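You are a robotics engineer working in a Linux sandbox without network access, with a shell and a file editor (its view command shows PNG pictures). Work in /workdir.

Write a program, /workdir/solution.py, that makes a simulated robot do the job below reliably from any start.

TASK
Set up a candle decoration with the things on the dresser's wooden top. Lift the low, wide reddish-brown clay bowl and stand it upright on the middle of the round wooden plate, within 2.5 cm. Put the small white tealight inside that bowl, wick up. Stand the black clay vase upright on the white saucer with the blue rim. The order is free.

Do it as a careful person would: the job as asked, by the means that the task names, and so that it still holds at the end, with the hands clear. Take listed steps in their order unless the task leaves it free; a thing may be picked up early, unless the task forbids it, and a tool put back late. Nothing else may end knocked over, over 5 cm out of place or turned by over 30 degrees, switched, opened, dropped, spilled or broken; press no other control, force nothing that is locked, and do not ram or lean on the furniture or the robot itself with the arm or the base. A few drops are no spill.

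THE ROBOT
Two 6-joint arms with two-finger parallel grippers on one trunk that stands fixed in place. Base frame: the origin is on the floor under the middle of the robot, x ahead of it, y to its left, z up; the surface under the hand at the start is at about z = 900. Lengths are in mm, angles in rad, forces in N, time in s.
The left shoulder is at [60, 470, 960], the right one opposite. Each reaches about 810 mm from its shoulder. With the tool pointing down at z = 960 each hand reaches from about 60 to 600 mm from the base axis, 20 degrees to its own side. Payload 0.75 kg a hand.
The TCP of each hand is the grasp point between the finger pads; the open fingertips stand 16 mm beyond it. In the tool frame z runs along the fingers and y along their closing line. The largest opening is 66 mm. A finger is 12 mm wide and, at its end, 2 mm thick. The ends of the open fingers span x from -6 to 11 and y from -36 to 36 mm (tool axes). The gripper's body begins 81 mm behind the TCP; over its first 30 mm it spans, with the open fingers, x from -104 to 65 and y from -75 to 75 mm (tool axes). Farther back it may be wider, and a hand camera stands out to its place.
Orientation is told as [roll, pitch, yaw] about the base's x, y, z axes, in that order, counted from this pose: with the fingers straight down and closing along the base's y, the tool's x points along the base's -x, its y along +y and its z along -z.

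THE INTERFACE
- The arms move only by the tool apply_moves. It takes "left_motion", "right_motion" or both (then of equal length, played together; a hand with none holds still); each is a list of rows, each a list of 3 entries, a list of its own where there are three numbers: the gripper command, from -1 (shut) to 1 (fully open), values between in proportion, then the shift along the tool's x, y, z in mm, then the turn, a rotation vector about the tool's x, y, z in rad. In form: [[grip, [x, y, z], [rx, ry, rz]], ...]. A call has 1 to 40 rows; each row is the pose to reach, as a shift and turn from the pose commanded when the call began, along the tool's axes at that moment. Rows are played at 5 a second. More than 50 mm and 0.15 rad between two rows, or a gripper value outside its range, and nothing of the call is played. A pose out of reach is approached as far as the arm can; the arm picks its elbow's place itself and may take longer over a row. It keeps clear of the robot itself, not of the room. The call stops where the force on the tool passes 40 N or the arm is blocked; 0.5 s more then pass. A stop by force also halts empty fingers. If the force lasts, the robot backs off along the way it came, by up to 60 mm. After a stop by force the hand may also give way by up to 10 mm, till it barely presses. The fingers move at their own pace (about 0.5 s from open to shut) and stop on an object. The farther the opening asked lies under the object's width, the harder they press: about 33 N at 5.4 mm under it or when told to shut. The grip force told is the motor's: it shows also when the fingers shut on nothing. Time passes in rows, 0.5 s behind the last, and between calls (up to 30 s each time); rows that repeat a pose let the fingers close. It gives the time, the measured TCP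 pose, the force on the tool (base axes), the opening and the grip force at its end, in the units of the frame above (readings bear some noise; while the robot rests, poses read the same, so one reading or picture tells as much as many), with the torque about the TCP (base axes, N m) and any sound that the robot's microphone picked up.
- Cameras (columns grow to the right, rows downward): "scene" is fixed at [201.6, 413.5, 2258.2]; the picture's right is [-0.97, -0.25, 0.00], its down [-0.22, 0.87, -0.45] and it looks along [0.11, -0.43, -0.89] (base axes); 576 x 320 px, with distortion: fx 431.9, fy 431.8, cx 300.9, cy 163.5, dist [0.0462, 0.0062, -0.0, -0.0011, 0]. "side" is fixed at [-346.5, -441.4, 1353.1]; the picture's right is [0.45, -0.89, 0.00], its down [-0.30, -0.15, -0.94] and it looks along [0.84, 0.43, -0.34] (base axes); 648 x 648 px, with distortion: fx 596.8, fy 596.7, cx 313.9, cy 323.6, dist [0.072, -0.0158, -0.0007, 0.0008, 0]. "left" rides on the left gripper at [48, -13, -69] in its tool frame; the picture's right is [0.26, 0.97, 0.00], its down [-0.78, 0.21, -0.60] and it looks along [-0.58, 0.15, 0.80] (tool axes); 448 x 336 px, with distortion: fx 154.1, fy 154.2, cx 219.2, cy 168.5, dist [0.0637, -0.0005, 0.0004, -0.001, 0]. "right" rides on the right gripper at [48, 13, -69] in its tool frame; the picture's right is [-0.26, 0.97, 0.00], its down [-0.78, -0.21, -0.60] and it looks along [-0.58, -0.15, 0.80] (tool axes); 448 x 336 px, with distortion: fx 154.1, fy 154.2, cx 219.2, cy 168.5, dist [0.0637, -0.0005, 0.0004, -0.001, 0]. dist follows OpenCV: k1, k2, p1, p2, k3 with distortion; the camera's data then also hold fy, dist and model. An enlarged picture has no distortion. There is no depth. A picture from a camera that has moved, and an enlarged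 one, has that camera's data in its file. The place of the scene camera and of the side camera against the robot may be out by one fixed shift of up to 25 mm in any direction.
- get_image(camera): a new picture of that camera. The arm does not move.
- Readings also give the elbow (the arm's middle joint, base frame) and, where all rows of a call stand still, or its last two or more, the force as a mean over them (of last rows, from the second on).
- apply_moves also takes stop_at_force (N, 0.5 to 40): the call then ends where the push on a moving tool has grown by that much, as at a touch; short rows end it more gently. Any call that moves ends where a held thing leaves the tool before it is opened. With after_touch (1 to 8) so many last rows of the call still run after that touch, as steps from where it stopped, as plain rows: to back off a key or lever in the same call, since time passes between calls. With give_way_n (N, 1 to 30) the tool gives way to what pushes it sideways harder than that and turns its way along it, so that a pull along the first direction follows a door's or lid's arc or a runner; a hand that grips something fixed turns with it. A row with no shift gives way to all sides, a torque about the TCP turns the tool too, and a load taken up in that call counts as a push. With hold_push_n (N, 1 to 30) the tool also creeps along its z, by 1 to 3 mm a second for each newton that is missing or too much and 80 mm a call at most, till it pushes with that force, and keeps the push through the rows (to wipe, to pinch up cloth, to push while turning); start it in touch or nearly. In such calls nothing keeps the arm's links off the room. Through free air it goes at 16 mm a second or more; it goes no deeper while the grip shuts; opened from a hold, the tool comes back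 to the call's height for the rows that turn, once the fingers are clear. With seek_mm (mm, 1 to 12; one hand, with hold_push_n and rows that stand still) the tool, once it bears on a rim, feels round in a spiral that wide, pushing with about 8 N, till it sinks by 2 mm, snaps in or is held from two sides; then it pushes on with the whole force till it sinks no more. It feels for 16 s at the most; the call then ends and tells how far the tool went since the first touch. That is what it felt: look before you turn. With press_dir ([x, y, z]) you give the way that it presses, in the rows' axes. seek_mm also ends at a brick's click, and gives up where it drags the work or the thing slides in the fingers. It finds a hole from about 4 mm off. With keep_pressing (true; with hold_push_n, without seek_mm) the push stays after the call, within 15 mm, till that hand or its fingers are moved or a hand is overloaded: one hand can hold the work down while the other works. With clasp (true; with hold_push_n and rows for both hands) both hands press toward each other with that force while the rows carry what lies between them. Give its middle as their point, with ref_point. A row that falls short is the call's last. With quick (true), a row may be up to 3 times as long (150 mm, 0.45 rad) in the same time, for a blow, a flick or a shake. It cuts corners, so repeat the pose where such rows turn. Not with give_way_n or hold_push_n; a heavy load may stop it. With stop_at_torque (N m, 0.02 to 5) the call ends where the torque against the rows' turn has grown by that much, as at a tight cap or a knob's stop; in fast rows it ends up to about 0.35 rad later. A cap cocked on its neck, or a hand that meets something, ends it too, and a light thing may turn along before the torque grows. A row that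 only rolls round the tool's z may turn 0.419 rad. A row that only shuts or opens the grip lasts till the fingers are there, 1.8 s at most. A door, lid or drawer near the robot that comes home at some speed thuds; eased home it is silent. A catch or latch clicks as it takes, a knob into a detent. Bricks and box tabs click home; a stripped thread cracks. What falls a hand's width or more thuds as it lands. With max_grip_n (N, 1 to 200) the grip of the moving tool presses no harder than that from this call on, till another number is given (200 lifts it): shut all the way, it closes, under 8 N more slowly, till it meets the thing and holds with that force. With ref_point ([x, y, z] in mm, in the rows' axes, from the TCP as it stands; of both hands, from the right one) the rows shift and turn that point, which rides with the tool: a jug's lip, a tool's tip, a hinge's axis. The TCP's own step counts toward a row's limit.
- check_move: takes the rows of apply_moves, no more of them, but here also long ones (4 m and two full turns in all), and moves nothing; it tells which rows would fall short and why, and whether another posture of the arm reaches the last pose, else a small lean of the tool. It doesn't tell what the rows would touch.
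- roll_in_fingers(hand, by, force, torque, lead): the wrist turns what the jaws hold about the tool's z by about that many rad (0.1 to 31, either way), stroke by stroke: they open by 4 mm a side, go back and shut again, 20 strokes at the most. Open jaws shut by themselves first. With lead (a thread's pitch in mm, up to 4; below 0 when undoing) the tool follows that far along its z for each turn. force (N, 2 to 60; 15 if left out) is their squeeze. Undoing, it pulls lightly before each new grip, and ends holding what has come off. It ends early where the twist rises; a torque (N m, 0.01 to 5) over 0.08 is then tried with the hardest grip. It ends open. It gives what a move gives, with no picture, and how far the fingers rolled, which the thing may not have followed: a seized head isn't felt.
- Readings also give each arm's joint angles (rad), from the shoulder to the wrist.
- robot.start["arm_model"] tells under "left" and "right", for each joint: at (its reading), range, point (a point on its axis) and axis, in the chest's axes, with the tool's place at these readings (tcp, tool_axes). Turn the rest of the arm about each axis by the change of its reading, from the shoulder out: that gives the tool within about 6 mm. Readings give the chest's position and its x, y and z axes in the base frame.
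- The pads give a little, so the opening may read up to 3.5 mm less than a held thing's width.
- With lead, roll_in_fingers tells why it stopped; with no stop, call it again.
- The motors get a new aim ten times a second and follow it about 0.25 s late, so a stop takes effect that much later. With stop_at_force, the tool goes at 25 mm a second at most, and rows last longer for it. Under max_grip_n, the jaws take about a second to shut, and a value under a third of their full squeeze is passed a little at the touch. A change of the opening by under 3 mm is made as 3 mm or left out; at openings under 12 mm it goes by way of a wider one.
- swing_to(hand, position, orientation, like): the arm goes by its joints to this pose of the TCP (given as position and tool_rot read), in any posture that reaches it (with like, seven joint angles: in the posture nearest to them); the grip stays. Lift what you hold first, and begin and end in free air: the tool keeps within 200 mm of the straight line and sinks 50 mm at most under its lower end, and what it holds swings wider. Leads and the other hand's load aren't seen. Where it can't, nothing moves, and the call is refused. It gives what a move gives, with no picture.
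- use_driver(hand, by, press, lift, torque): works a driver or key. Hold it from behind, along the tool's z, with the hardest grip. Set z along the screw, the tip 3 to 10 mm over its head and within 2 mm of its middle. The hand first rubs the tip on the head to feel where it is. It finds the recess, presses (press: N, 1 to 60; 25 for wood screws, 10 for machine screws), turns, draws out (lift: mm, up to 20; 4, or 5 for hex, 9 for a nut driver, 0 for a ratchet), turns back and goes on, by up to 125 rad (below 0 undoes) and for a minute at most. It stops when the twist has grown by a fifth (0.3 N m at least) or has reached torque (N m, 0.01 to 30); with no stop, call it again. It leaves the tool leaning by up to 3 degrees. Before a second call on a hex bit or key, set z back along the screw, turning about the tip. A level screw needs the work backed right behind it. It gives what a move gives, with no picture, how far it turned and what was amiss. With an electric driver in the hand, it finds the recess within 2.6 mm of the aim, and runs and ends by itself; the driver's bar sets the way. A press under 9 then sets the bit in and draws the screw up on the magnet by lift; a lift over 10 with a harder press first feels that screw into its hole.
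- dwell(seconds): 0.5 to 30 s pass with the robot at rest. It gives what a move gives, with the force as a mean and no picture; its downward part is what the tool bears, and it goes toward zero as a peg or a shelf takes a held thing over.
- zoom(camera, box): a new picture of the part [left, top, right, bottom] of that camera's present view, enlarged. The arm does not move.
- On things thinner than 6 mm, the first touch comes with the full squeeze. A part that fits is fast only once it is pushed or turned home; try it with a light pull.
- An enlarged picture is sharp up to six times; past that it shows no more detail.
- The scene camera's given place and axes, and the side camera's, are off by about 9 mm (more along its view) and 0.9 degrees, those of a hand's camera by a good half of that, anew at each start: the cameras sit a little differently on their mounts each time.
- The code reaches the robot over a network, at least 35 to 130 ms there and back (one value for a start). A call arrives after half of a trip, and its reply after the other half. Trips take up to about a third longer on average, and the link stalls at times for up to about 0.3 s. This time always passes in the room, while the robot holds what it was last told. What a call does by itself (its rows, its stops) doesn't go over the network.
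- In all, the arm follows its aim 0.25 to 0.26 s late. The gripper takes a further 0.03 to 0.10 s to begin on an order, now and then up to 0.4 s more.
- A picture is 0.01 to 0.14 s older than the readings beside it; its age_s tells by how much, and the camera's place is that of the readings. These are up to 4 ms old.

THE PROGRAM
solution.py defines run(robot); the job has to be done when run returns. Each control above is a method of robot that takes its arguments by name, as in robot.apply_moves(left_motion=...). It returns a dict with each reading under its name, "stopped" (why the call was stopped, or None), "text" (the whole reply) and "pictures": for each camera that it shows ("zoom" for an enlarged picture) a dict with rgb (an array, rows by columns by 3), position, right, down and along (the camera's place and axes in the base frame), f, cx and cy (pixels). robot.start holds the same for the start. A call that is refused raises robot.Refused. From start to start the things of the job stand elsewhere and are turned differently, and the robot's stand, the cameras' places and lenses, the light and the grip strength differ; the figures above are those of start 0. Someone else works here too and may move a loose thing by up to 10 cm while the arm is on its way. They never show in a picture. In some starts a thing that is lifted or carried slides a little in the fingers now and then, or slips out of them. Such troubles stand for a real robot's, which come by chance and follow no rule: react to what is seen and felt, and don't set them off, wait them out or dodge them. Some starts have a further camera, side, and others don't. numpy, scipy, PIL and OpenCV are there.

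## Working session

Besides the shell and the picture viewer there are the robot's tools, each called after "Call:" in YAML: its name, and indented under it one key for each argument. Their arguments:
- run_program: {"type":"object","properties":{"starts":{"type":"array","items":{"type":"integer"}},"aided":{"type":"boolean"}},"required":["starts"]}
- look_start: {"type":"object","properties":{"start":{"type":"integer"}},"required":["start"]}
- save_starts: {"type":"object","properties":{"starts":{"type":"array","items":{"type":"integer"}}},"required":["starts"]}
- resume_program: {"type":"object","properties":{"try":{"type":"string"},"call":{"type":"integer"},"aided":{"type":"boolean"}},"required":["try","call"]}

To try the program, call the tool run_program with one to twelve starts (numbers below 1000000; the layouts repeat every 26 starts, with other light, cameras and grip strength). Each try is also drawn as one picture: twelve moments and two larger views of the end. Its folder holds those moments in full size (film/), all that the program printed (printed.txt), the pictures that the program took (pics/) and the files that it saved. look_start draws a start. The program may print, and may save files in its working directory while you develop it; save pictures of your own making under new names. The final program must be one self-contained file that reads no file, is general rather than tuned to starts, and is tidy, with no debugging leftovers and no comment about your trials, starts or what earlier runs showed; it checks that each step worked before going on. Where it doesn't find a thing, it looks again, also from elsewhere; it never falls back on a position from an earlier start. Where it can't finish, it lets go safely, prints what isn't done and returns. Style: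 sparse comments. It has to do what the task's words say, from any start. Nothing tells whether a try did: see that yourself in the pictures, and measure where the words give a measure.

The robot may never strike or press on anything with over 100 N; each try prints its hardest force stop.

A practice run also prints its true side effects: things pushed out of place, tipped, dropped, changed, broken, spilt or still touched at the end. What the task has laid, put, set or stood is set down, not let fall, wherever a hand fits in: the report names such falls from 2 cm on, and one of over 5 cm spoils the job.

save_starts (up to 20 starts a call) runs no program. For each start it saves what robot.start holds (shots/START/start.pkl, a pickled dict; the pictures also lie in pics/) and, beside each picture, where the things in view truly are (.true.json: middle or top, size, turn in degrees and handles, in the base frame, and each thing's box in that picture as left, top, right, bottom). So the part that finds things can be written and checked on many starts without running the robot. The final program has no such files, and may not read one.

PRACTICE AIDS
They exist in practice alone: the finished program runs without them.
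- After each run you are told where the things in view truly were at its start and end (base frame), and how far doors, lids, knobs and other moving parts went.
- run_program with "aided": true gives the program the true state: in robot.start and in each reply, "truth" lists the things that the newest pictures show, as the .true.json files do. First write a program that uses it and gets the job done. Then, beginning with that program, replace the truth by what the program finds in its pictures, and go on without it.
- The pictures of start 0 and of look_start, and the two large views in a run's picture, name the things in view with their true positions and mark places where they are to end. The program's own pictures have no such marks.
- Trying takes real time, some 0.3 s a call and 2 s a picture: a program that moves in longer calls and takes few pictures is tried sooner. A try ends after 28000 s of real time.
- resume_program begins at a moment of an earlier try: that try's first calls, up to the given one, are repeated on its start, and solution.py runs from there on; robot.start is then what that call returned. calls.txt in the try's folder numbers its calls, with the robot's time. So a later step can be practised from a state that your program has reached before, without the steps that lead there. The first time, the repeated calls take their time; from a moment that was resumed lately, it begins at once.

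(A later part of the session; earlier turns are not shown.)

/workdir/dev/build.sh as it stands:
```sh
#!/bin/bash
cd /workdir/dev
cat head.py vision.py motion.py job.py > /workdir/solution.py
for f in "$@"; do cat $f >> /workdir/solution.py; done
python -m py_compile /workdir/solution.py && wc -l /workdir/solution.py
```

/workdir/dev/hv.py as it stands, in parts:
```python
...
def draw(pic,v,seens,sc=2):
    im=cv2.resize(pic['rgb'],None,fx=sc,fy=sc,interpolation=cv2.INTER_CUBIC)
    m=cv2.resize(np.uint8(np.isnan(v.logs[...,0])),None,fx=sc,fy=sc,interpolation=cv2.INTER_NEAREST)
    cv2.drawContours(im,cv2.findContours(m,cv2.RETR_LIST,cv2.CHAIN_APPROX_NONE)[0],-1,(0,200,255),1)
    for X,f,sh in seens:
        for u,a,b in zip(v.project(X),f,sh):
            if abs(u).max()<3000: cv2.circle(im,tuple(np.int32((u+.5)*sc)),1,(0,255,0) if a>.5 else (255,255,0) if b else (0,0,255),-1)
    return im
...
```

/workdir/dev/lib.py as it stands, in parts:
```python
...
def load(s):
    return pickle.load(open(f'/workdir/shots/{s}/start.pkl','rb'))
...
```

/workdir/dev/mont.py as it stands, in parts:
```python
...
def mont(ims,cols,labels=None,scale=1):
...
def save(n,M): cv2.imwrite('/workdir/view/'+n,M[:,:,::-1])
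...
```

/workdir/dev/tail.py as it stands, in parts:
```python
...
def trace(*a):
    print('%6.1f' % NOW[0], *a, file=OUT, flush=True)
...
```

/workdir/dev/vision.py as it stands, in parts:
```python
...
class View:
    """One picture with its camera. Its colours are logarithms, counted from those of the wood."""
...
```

```bash
cd /workdir/dev
cat > ov.py <<'E'
from hv import *
import sys
log=pickle.load(open('/workdir/runs/%s/log.pkl'%sys.argv[1],'rb')); cols=int(sys.argv[2]); sc=float(sys.argv[3]); ims=[]; labs=[]
idx=[int(a) for a in sys.argv[4:]] or range(len(log))
for i in idx:
    l=log[i]; v=View(l['pic'])
    if 'cam_pose' in l: v.eye,v.axes=l['cam_pose']
    s=sc*448/l['pic']['rgb'].shape[1]
    ims.append(draw(l['pic'],v,[x[4] for x in l['seen']],s)); labs.append('%d %s '%(i,l['tag'])+' '.join('%s%.2f'%(x[0][0],x[3]) for x in l['seen']))
save('a.png',mont(ims,cols,labs))
E
python ov.py 008_start4 3 1.4 2 6 7 10 11 12 13 14 15 16 17 19; sed -n 177,260p ../runs/008_start4/trace.txt | cut -c1-150 | grep -v "true tea"
```

```text
 123.1 go l [ 486.9   71.5 1052.6] tilt 36 roll -90 miss [-1.9 -0.7 -0.5] F [-14.  14.  -9.] gap 35.9 learnt [[-3, 10, 9], [-4, -8, -8]]
 123.1 pic 23 get_image {'camera': 'left'}
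 123.1    seen bowl [569.5   0.9 913. ] lean [ 3.2 -1.3] shown 0.98 fit 0.59 score 0.51 err [ 3.5  1.9 -3. ]
 124.7 go l [ 516.5   45.8 1003.1] tilt 36 roll -90 miss [ 1.5 -1.5  1.7] F [-15.  14.  -4.] gap 35.9 learnt [[-3, 10, 1], [-4, -4, -8]]
 125.5 go l [ 516.5   45.8 1003.1] tilt 36 roll -90 miss [-0.2  0.4 -1.5] F [-17.  15.  -7.] gap 35.9 learnt [[-3, 10, 3], [-4, -4, -8]]
 125.5 pic 24 get_image {'camera': 'left'}
 125.5    seen bowl [568.6  -0.5 912.2] lean [ 3.5 -2.2] shown 0.84 fit 0.63 score 0.48 err [ 2.6  0.5 -3.8]
 127.1 go l [534.2  26.1 965.6] tilt 36 roll -90 miss [ 2.7 -1.1  3.5] F [-15.  16.  -2.] gap 35.9 learnt [[-2, 10, -8], [-4, -1, -8]]
 127.8 go l [534.2  26.1 965.6] tilt 36 roll -90 miss [ 0.9  1.6 -0. ] F [-18.  15.  -4.] gap 35.9 learnt [[-2, 10, -6], [-2, -2, -8]]
 127.8 pic 25 get_image {'camera': 'left'}
 127.8    seen bowl [567.1  -2.8 911.8] lean [ 2.6 -2. ] shown 0.76 fit 0.65 score 0.47 err [ 1.1 -1.8 -4.2]
 129.9       true bowl [567.0, -4.0, 959.0] 14 [910.0, 1009.0]
 129.9 fingers l 0 -> 4.0 33.2 miss [ 0.3  2.1 -2.7]
 131.7       true bowl [565.0, -5.0, 989.0] 14 [940.0, 1038.0]
 131.7 go l [ 533.9   24.1 1004.3] tilt 36 roll -90 miss [1.  0.4 5.6] F [-20.  19. -10.] gap 4.0 learnt [[0, 10, -9], [-2, -7, -8]]
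 131.7 pic 26 get_image {'camera': 'left'}
 131.7    seen bowl [570.9  -9.6 948.6] lean [-1.5 -8. ] shown 0.68 fit 0.51 score 0.30 err [ 5.9 -4.6  8.6]
 132.6       true bowl [560.0, 0.0, 987.0] 13 [939.0, 1035.0]
 132.6 go l [ 530.4   29.4 1004.3] tilt 36 roll -90 miss [2.6 1.1 7. ] F [ 22. -22.   3.] gap 4.0 learnt [[0, 5, -9], [1, -7, -14]]
 135.3       true bowl [560.0, 1.0, 989.0] 13 [940.0, 1037.0]
 135.3 go r [ 236.9 -307.8 1115. ] tilt 34 roll 0 miss [0.7 2.  0.1] F [ 0. -3.  5.] gap 66.0 learnt [[-7, 4, 9], [4, 9, -9]]
 137.5       true bowl [559.0, 1.0, 989.0] 13 [941.0, 1037.0]
 137.5 go r [ 369.6 -186.1 1115. ] tilt 34 roll 0 miss [ 1.8 -1.5  7.2] F [-9. -7. -7.] gap 66.0 learnt [[-7, 4, 2], [-1, 3, -9]]
 137.5 pic 27 zoom {'camera': 'right', 'box': [131, 19, 347, 181]}
 137.5    seen bowl [568.1  -8.9 947.9] lean [-6.9 -6.3] shown 1.00 fit 0.52 score 0.44 err [ 9.1 -9.9  6.9]
 137.5    seen plate [572.4  -3.7 889.6] lean [1.1 2.4] shown 0.79 fit 1.00 score 0.90 err [  2.4  -3.7 -10.4]
 139.4       true bowl [568.0, 5.0, 957.0] 13 [908.0, 1005.0]
 139.4 go l [534.6  32.4 969.2] tilt 36 roll -90 miss [-1.  -0.7  2.4] F [ 4. -4.  4.] gap 4.0 learnt [[0, 5, -9], [0, -11, -13]]
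 140.3       true bowl [568.0, 5.0, 963.0] 14 [914.0, 1012.0]
 140.3 go l [534.6  32.4 969.2] tilt 36 roll -90 miss [-0.  -0.4 -3.5] F [ 20. -18.  -0.] gap 4.0 learnt [[-1, 10, -9], [0, -11, -13]]
 141.1       true bowl [568.0, 5.0, 958.0] 14 [909.0, 1007.0]
 141.1 go l [534.6  32.4 969.2] tilt 36 roll -90 miss [-0.2 -0.5  1. ] F [-9.  9. -2.] gap 4.0 learnt [[-1, 10, -9], [0, -11, -13]]
 141.1       true bowl [568.0, 5.0, 958.0] 14 [909.0, 1006.0]
 141.1 pic 28 zoom {'camera': 'right', 'box': [138, 23, 339, 174]}
 141.1    seen bowl [583.3   5.4 906.6] lean [  0.1 -10.4] shown 1.00 fit 0.40 score 0.34 err [15.3  0.4 -2.4]
 141.1    seen plate [571.3  -4.5 888. ] lean [1.  2.5] shown 0.76 fit 1.00 score 0.89 err [  1.3  -4.5 -12. ]
 142.4       true bowl [557.0, -6.0, 957.0] 14 [908.0, 1005.0]
 142.4 go l [523.6  22.7 968.2] tilt 36 roll -90 miss [-0.7  0.2  1.5] F [ 20. -18.  -1.] gap 4.0 learnt [[-1, 6, -9], [0, -11, -11]]
 142.4 pic 29 zoom {'camera': 'right', 'box': [138, 21, 338, 172]}
 142.4    seen bowl [560.9 -18.1 914.8] lean [-7.2 -6.5] shown 1.00 fit 0.47 score 0.40 err [  3.9 -12.1   6.8]
 142.4    seen plate [571.   -4.6 887.6] lean [1.  2.6] shown 0.72 fit 1.00 score 0.87 err [  1.   -4.6 -12.4]
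 143.8       true bowl [567.0, 7.0, 956.0] 14 [908.0, 1005.0]
 143.8 go l [535.7  35.5 966.6] tilt 36 roll -90 miss [2.1 0.7 0.6] F [ 3. -4. -8.] gap 4.0 learnt [[-1, 8, -9], [2, -11, -15]]
 144.6       true bowl [571.0, 7.0, 958.0] 14 [909.0, 1007.0]
 144.6 go l [535.7  35.5 966.6] tilt 36 roll -90 miss [-2.1  0.8 -1.3] F [-19.  17.  -7.] gap 4.0 learnt [[-1, 8, -1], [1, -15, -15]]
 145.3       true bowl [571.0, 7.0, 957.0] 14 [908.0, 1005.0]
 145.3 go l [535.7  35.5 966.6] tilt 36 roll -90 miss [-1.9  0.8  0.5] F [ 22. -20.  -0.] gap 4.0 learnt [[-1, 3, -1], [1, -15, -8]]
 145.3       true bowl [571.0, 8.0, 957.0] 14 [908.0, 1005.0]
 145.3 pic 30 zoom {'camera': 'right', 'box': [137, 21, 340, 173]}
 145.3    seen bowl [573.   -6.9 914.4] lean [-6.6 -6.6] shown 1.00 fit 0.49 score 0.41 err [  2.  -14.9   6.4]
 145.3    seen plate [570.4  -5.  886.7] lean [0.9 2.6] shown 0.74 fit 1.00 score 0.88 err [  0.4  -5.  -13.3]
 145.3 ## set_down left 11.800268501199085
 146.6       true bowl [571.0, 7.0, 957.0] 15 [907.0, 1006.0]
 146.6 go l [535.7  35.5 959.4] tilt 36 roll -90 miss [-2.4  1.  -6.4] F [10. -8. 13.] gap 4.0 learnt [[-1, 3, -1], [1, -13, 1]]
 148.4       true bowl [575.0, 3.0, 950.0] 0 [916.0, 983.0]
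 148.4 fingers l 36 -> 35.6 0.1 miss [-2.5  1.4 -7.1]
 150.3       true bowl [575.0, 4.0, 950.0] 0 [916.0, 983.0]
 150.3 go l [ 511.4   58.3 1014.3] tilt 36 roll -90 miss [ 1.5 -0.4 -2.7] F [ 13. -11.  -1.] gap 35.6 learnt [[-1, 9, -1], [1, -13, -3]]
 150.3 pic 31 zoom {'camera': 'right', 'box': [139, 20, 337, 169]}
 150.3    seen bowl [571.8  -5.  905.3] lean [0.7 2.9] shown 1.00 fit 0.47 score 0.43 err [ -3.2  -9.  -10.7]
 150.3    seen plate [569.6  -5.3 886.1] lean [0.9 2.7] shown 0.75 fit 1.00 score 0.88 err [ -0.4  -5.3 -13.9]
 150.3 pic 32 get_image {'camera': 'left'}
 150.3    seen bowl [577.6   3.4 912.4] lean [ 2.6 -1.7] shown 0.84 fit 0.65 score 0.50 err [ 2.6 -0.6 -3.6]
 150.3    seen tealight [579.6   1.2 916.8] lean [1.1 0.1] shown 1.00 fit 0.41 score 0.00 err [ 2.6 -0.8 -4.2]
 150.3 SETBACK the tealight is not in the bowl
 150.3 ## recover
 152.3 fingers l 60.6 -> 60.6 0.0 miss [ 1.9 -1.7 -2.4]
 154.5 go l [ 478.8   87.6 1073.3] tilt 36 roll -90 miss [-0.5  1.1 -2.4] F [ 16. -14.   5.] gap 60.6 learnt [[-1, 9, -1], [1, -13, 3]]
```

View /workdir/view/a.png

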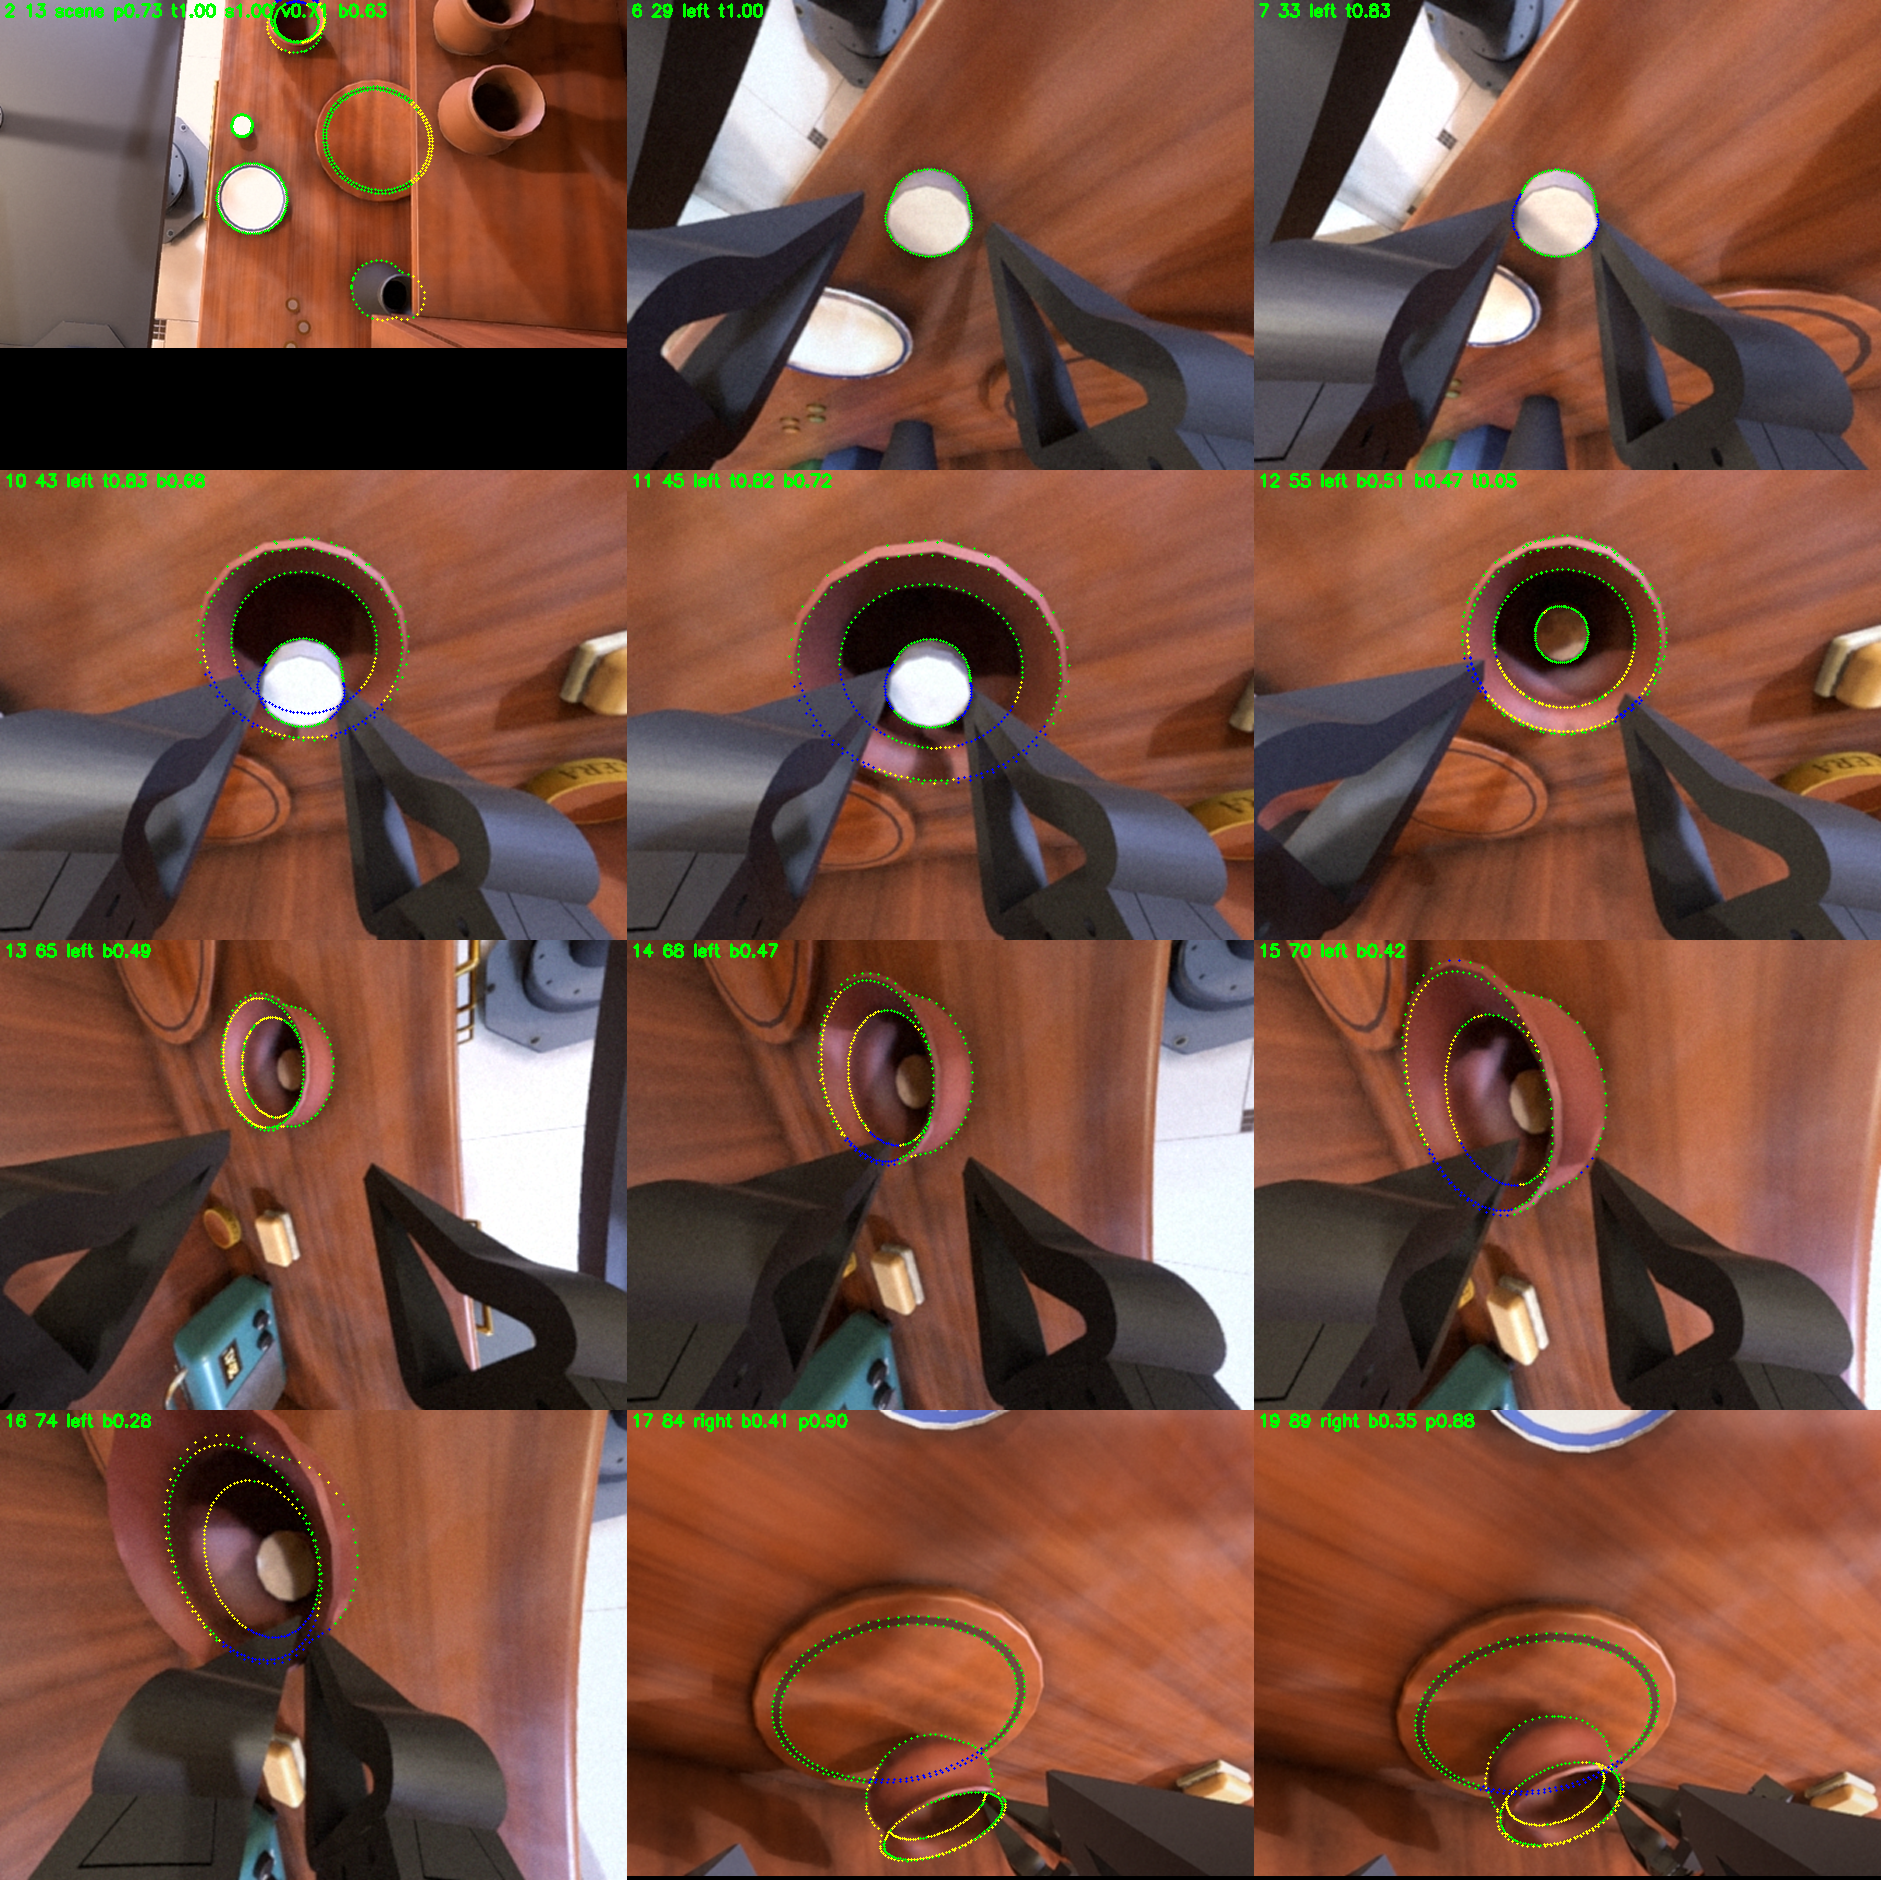

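```bash
cd /workdir && ls -la . dev runs && cat dev/build.sh && cat dev/head.py && cat dev/vision.py
```

```text
.:
total 84
drwxr-xr-x  9 agent agent  4096 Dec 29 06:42 .
drwxr-xr-x 22 root  root   4096 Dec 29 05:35 ..
drwxr-xr-x  2 agent agent  4096 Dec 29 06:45 __pycache__
drwxr-xr-x  2 agent agent  4096 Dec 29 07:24 dev
drwxr-xr-x  2 agent agent  4096 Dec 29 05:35 pics
drwxr-xr-x 11 agent agent  4096 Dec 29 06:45 runs
drwxr-xr-x 41 agent agent  4096 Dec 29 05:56 shots
-rw-r--r--  1 agent agent 41082 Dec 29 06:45 solution.py
drwxr-xr-x  3 agent agent  4096 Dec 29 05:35 start0
drwxr-xr-x  2 agent agent  4096 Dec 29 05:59 view

dev:
total 140
drwxr-xr-x 2 agent agent  4096 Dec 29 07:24 .
drwxr-xr-x 9 agent agent  4096 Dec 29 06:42 ..
-rw-r--r-- 1 agent agent    80 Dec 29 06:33 V.py
-rw-r--r-- 1 agent agent  5672 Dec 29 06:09 aided1.py
-rwxr-xr-x 1 agent agent   217 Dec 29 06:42 build.sh
-rw-r--r-- 1 agent agent  1613 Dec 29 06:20 char1.py
-rw-r--r-- 1 agent agent   351 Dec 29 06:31 crop.py
-rw-r--r-- 1 agent agent  3884 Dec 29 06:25 fing.py
-rw-r--r-- 1 agent agent   478 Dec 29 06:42 head.py
-rw-r--r-- 1 agent agent  1479 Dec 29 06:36 hv.py
-rw-r--r-- 1 agent agent 16483 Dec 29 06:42 job.py
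-rw-r--r-- 1 agent agent  1390 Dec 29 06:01 lib.py
-rw-r--r-- 1 agent agent   222 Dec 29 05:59 m2.py
-rw-r--r-- 1 agent agent   964 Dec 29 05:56 mont.py
-rw-r--r-- 1 agent agent  9360 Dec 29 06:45 motion.py
-rw-r--r-- 1 agent agent   530 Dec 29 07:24 ov.py
-rw-r--r-- 1 agent agent  4363 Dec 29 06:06 prof.py
-rw-r--r-- 1 agent agent  1824 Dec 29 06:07 prof2.py
-rw-r--r-- 1 agent agent  1642 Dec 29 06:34 t_col.py
-rw-r--r-- 1 agent agent   575 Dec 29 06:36 t_fing.py
-rw-r--r-- 1 agent agent   965 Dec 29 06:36 t_hand.py
-rw-r--r-- 1 agent agent   745 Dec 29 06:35 t_scene.py
-rw-r--r-- 1 agent agent  3497 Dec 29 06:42 tail.py
-rw-r--r-- 1 agent agent 11264 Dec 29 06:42 vision.py
-rw-r--r-- 1 agent agent   326 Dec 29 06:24 vl.py

runs:
total 44
drwxr-xr-x 11 agent agent 4096 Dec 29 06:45 .
drwxr-xr-x  9 agent agent 4096 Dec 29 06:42 ..
drwxr-xr-x  4 agent agent 4096 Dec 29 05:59 003_start1
drwxr-xr-x  4 agent agent 4096 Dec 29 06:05 004_start9
drwxr-xr-x  4 agent agent 4096 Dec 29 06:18 005_start4
drwxr-xr-x  4 agent agent 4096 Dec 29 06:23 006_start17
drwxr-xr-x  4 agent agent 4096 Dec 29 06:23 006_start24
drwxr-xr-x  4 agent agent 4096 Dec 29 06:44 007_start4
drwxr-xr-x  4 agent agent 4096 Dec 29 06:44 007_start6
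drwxr-xr-x  4 agent agent 4096 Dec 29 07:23 008_start4
drwxr-xr-x  4 agent agent 4096 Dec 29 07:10 008_start6
#!/bin/bash
cd /workdir/dev
cat head.py vision.py motion.py job.py > /workdir/solution.py
for f in "$@"; do cat $f >> /workdir/solution.py; done
python -m py_compile /workdir/solution.py && wc -l /workdir/solution.py
from collections import namedtuple

import cv2
import numpy as np
from scipy.spatial.transform import Rotation

TOP = 900.0
READY, HIGH = 240.0, 1115.0
DEPTH = 28
UP = np.array([0.0, 0.0, 1.0])
DOWN = np.diag([-1.0, 1.0, -1.0])


def turn(v):
    return Rotation.from_rotvec(v).as_matrix()


def rotvec(R):
    return Rotation.from_matrix(R).as_rotvec()


def norm(v):
    return float(np.linalg.norm(v))


def unit(v):
    return v / np.linalg.norm(v, axis=-1, keepdims=True)


class Shape:
    """A round thing: its (radius, height) profile, the colour steps at its outline and rings, its body colour.

    A colour step weighs the logarithms of red, green and blue so that inside less outside is 1 or more."""

    def __init__(self, profile, outline, rings, body):
        self.profile = np.array(profile, float)
        self.radius, self.height = self.profile.max(0)
        self.outline, self.rings, self.body = outline, rings, body

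    def silhouette(self, eye, count):
        r, z = np.r_[[[0, 0]], self.profile, [[0, self.height]]].T
        lean = np.diff(r) / np.maximum(np.diff(z), 1e-6)
        graze = np.arccos(np.clip((r[:-1] + lean * (eye[2] - z[:-1])) / (norm(eye[:2]) + 1e-6), -1, 1))
        path = np.c_[np.repeat(r, 2)[1:-1], np.repeat(z, 2)[1:-1], np.repeat(graze, 2)]
        d = np.diff(path, axis=0)
        grazed = (path[1:, 2] % np.pi > 0) | (d[:, 2] != 0)
        lengths = (np.hypot(d[:, 0], d[:, 1]) + path[1:, 0] * abs(d[:, 2])) * grazed
        ends = np.cumsum(lengths)
        s = (np.arange(count // 2) + 0.5) * ends[-1] / (count // 2)
        i = np.searchsorted(ends, s)
        u = 1 - (ends[i] - s) / lengths[i]
        r, z, a = np.tile((path[i] + (u[:, None] + [[[0]], [[1e-3]]]) * d[i]).transpose(2, 0, 1), 2)
        a = np.arctan2(eye[1], eye[0]) + a * np.repeat([1, -1], len(s))
        X, ahead = np.stack([r * np.cos(a), r * np.sin(a), z], -1)
        T, ray = unit(ahead - X), unit(X - eye)
        N = unit(np.cross(ray, T))
        N *= np.sign(np.sum(N * (X - self.height / 2 * UP), 1))[:, None]
        Q = X[:, None] + ray[:, None] * np.arange(-150, 150, 3.0)[:, None]
        wall = np.interp(Q[..., 2], *self.profile.T[::-1], left=0, right=0)
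        free = (np.hypot(Q[..., 0], Q[..., 1]) > wall - 0.5).all(1)
        return X[free], T[free], N[free]

    def edges(self, eye, count=100):
        """Edge points as seen from eye, with their tangents, outward directions and colour steps."""
        parts = [(*self.silhouette(eye, count), self.outline)] if self.outline else []
        a = np.linspace(0, 2 * np.pi, count, endpoint=False)
        out = np.c_[np.cos(a), np.sin(a), 0 * a]
        for r, z, step in self.rings:
            X = r * out + z * UP
            at_top = X + (eye - X) * (self.height - z) / max(eye[2] - z, 1)
            free = np.hypot(*at_top.T[:2]) < self.profile[-1, 0] - 2
            parts.append((X[free], np.cross(UP, out[free]), out[free], step))
        return [np.concatenate([np.broadcast_to(part[k], part[0].shape) for part in parts]) for k in range(4)]


def white(r, g, b):
    return (b > 0.6) & (b - r > 0.4)


def black(r, g, b):
    return (g < 0.55) & (b - r > 0.4) & (b - r < 1.45)


def clay(r, g, b):
    return (r - g > -0.25) & (0.65 * r - 1.65 * g + b > 0.05)


SHAPES = {
    "tealight": Shape([(19, 0), (19, 16)], (-0.4, 0, 1.3), [], white),
    "saucer": Shape([(40, 0), (62, 16)], (-1.2, 0, 1.8), [], white),
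    "plate": Shape([(114, 0), (114, 16)], None, [(94.7, 16, (5, 0, 0)), (100.5, 16, (-5, 0, 0))], None),
    "bowl": Shape([(34, 0), (50.5, 20.7), (53, 28.3), (51.9, 38.2), (46.5, 50.3), (52.2, 66.5)], (5, -13, 8),
                  [(41, 51, (-1, -1.5, 0)), (49.5, 66.5, (-2, -3, 0))], clay),
    "vase": Shape([(27, 0), (45.5, 78), (25.3, 148), (31, 186)], (-2.5, 0, 2), [], black),
}


class Sighting:
    def __init__(self, place, axes, shown, fitting):
        self.place, self.axes, self.shown, self.fitting = place, axes, shown, fitting
        self.score = fitting * shown / (0.6 * shown + 0.4)


class View:
    """One picture with its camera. Its colours are logarithms, counted from those of the wood."""

    def __init__(self, picture):
        self.eye = np.array(picture["position"], float)
        self.axes = np.array([picture[k] for k in ("right", "down", "along")], float).T
        self.f = np.array([picture["f"], picture.get("fy", picture["f"])])
        self.centre = np.array([picture["cx"], picture["cy"]])
        self.dist = picture.get("dist", [0] * 5)
        logs = np.log(cv2.GaussianBlur(np.float32(picture["rgb"]), (0, 0), 0.7) + 10)
        wood = (logs[..., 0] - logs[..., 1] > 0.3) & (logs[..., 1] - logs[..., 2] > 0.15)
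        self.size = np.array(logs.shape[1::-1])
        self.logs = logs - np.median(logs[wood] if wood.any() else logs[0], 0)

    def project(self, X):
        c = (X - self.eye) @ self.axes
        depth = np.maximum(c[..., 2], 0.2 * np.hypot(c[..., 0], c[..., 1]) + 1e-6)
        x, y = c[..., 0] / depth, c[..., 1] / depth
        k1, k2, p1, p2, _ = self.dist
        r2 = np.minimum(x * x + y * y, 3.5)
        gain = 1 + r2 * (k1 + k2 * r2) + 2 * (p1 * y + p2 * x)
        return np.stack([x * gain + p2 * r2, y * gain + p1 * r2], -1) * self.f + self.centre

    def hide(self, X):
        cv2.fillConvexPoly(self.logs, cv2.convexHull(np.int32(np.round(self.project(X)))), (np.nan,) * 3)

    def hide_thing(self, shape, seen):
        X, _, N = shape.silhouette((self.eye - seen.place) @ seen.axes, 60)
        self.hide(seen.place + (X + N) @ seen.axes.T)

    def sample(self, X):
        return cv2.remap(self.logs, np.float32(self.project(X)), None, cv2.INTER_LINEAR, borderValue=(np.nan,) * 3)

    def box(self, X):
        """The part of the picture to enlarge so as to show the points X."""
        uv = np.clip(self.project(X), 0, self.size)
        half = self.size * np.clip((np.ptp(uv, axis=0) / self.size).max(), 0.2, 1) / 2
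        middle = np.clip((uv.min(0) + uv.max(0)) / 2, half, self.size - half)
        return [int(round(v)) for v in np.r_[middle - half, middle + half]]

    def pixel(self, p):
        return norm(p - self.eye) / self.f[0]

    def search(self, shape, low, high, heights):
        """The likeliest few places for the foot of shape within a rectangle."""
        x, y = np.meshgrid(*[np.arange(a, b, 3.5) for a, b in zip(low, high)])
        places = np.concatenate([np.c_[x.ravel(), y.ravel(), np.full(x.size, z)] for z in heights])
        eyes = self.eye - places
        away, bearing = np.hypot(*eyes.T[:2]), np.arctan2(eyes[:, 1], eyes[:, 0])
        group = np.round(np.arctan2(eyes[:, 2], away) / 0.06)
        scores = np.zeros(len(places))
        for g in np.unique(group):
            k = np.flatnonzero(group == g)
            X, _, N, W = shape.edges(np.array([away[k].mean(), 0, eyes[k, 2].mean()]), 28)
            reach = max(2.8, self.pixel(places[k[0]]))
            for part in np.array_split(k, len(k) // 2000 + 1):
                spin = turn(np.outer(-bearing[part], UP))
                inside, outside = (self.sample(places[part, None] + (X + s * N) @ spin) for s in (-reach, reach))
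                gain = np.clip(np.einsum("ijk,jk->ij", inside - outside, W), -1, 1)
                scores[part] = np.nansum(gain, 1) / (0.6 * np.isfinite(gain).sum(1) + 0.4 * len(X))
        best = []
        for _ in range(4):
            best.append(places[scores.argmax()])
            scores[np.hypot(*(places - best[-1]).T[:2]) < 25] = -1
        return best

    def align(self, edges, place, axes, slack, reach=6.0):
        """Shifts and turns a model, each way by about its slack at most, till its edges lie on the picture's."""
        pixel, change, prior = self.pixel(place), np.zeros(6), np.diag(4 / np.square(slack))
        pace = 0.3 * max(pixel, 0.8)
        kernel = np.clip(np.arange(6, -7, -1) / 3, -1, 1) / 5
        for width in reach * np.array([1, 0.7, 0.5, 0.35, 0.25, 0.25]) + pixel:
            p, R = place + change[:3], turn(change[3:]) @ axes
            *model, W = edges((self.eye - p) @ R)
            X, T, N = (A @ R.T for A in model)
            s = pace * np.arange(-6 - width // pace, 7 + width // pace)
            line = np.einsum("ijk,ik->ij", self.sample((p + X)[:, None] + s[:, None] * N[:, None]), W)
            step = np.lib.stride_tricks.sliding_window_view(line, len(kernel), 1) @ kernel
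            shown = np.isfinite(step).all(1)
            step, s = np.nan_to_num(step), s[6:-6]
            strength = step.max(1) * shown
            peak = np.maximum(step - 0.7 * strength[:, None], 0) * (abs(s - s[step.argmax(1), None]) < 6 * pace)
            offset = peak @ s / (peak.sum(1) + 1e-9)
            trust = np.clip((strength - 0.3) / 0.4, 0, 1)
            m = unit(np.cross(p + X + offset[:, None] * N - self.eye, T))
            J, miss = np.c_[m, np.cross(X, m)], offset * np.sum(m * N, 1)
            sigma, move = max(width / 4, 0.5), np.zeros(6)
            for _ in range(5):
                w = trust / (sigma ** 2 + (miss - J @ move) ** 2 / 2)
                move = np.linalg.solve(J.T @ (w[:, None] * J) + prior, J.T @ (w * miss) - prior @ change)
            change += move
        fits = trust * (abs(miss - J @ move) < 1.2 + 0.4 * pixel)
        self.debug = p + X, fits, shown
        return Sighting(place + change[:3], turn(change[3:]) @ axes, shown.mean(), fits.sum() / max(shown.sum(), 1))

    def fit(self, shape, place, axes=np.eye(3), rise=12.0, lean=0.03):
        seen = self.align(shape.edges, place, axes, [30, 30, rise, lean, lean, 1e-4])
        if shape.body:
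            middle = shape.height / 2 * UP
            X = shape.silhouette((self.eye - seen.place) @ seen.axes, 60)[0] - middle
            colours = self.sample(seen.place + (middle + np.multiply.outer([0.3, 0.55, 0.8], X)) @ seen.axes.T)
            seen.score *= shape.body(*colours.T).sum() / max(np.isfinite(colours[..., 0]).sum(), 1)
        seen.debug = self.debug
        return seen

    def find(self, shape, low, high, heights, **slack):
        return max((self.fit(shape, p, **slack) for p in self.search(shape, low, high, heights)), key=lambda s: s.score)


def finger(sign, gap):
    """Corners of one finger's cross-sections in the tool frame, from the tip backward."""
    sections = [(16, -1.3, 8.3, 0.2, 2.0), (-30, -18.2, 17.7, 4.7, 21.3), (-46, -26, 24, 6, 27), (-64, -26, 24, 0, 30)]
    return np.array([[(x, sign * (gap / 2 + y), z) for x, y in ((x0, y0), (x1, y0), (x1, y1), (x0, y1))]
                     for z, x0, x1, y0, y1 in sections])


def finger_edges(eye, gap):
    parts = []
    for sign in (-1, 1):
        tip, root = finger(sign, gap)[:2]
        for a, b in [*zip(tip, 0.2 * tip + 0.8 * root), *zip(tip, np.roll(tip, 1, 0))]:
            n = unit(np.cross(a - eye, b - a))
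            sides = (np.r_[tip, root] - a) @ n
            if sides.min() > -0.05 or sides.max() < 0.05:
                for u in np.arange(0.7, norm(b - a), 1.8):
                    parts.append((a + u * unit(b - a), unit(b - a), -n * np.sign(sides.sum()), (-2.5, 0, 2)))
    return np.array(parts, float).transpose(1, 0, 2)


def find_fingers(view, pos, rot, gap):
    """Where the picture shows the tool, near the pose that the arm reads."""
    X, _, N, W = finger_edges((view.eye - pos) @ rot, gap)
    shifts = np.mgrid[-14:15:2, -14:15:2, -14:15:2].reshape(3, -1).T
    inside, outside = (view.sample(pos + (shifts[:, None] + X + s * N) @ rot.T) for s in (-1.2, 1.2))
    scores = np.clip(np.nan_to_num((inside - outside) @ W[0]), -1, 1).mean(1) - 2e-4 * (shifts ** 2).sum(1)
    start = pos + rot @ shifts[scores.argmax()]
    return view.align(lambda eye: finger_edges(eye, gap), start, rot, [8, 8, 8, 1e-3, 1e-3, 1e-3], reach=2.0)
```

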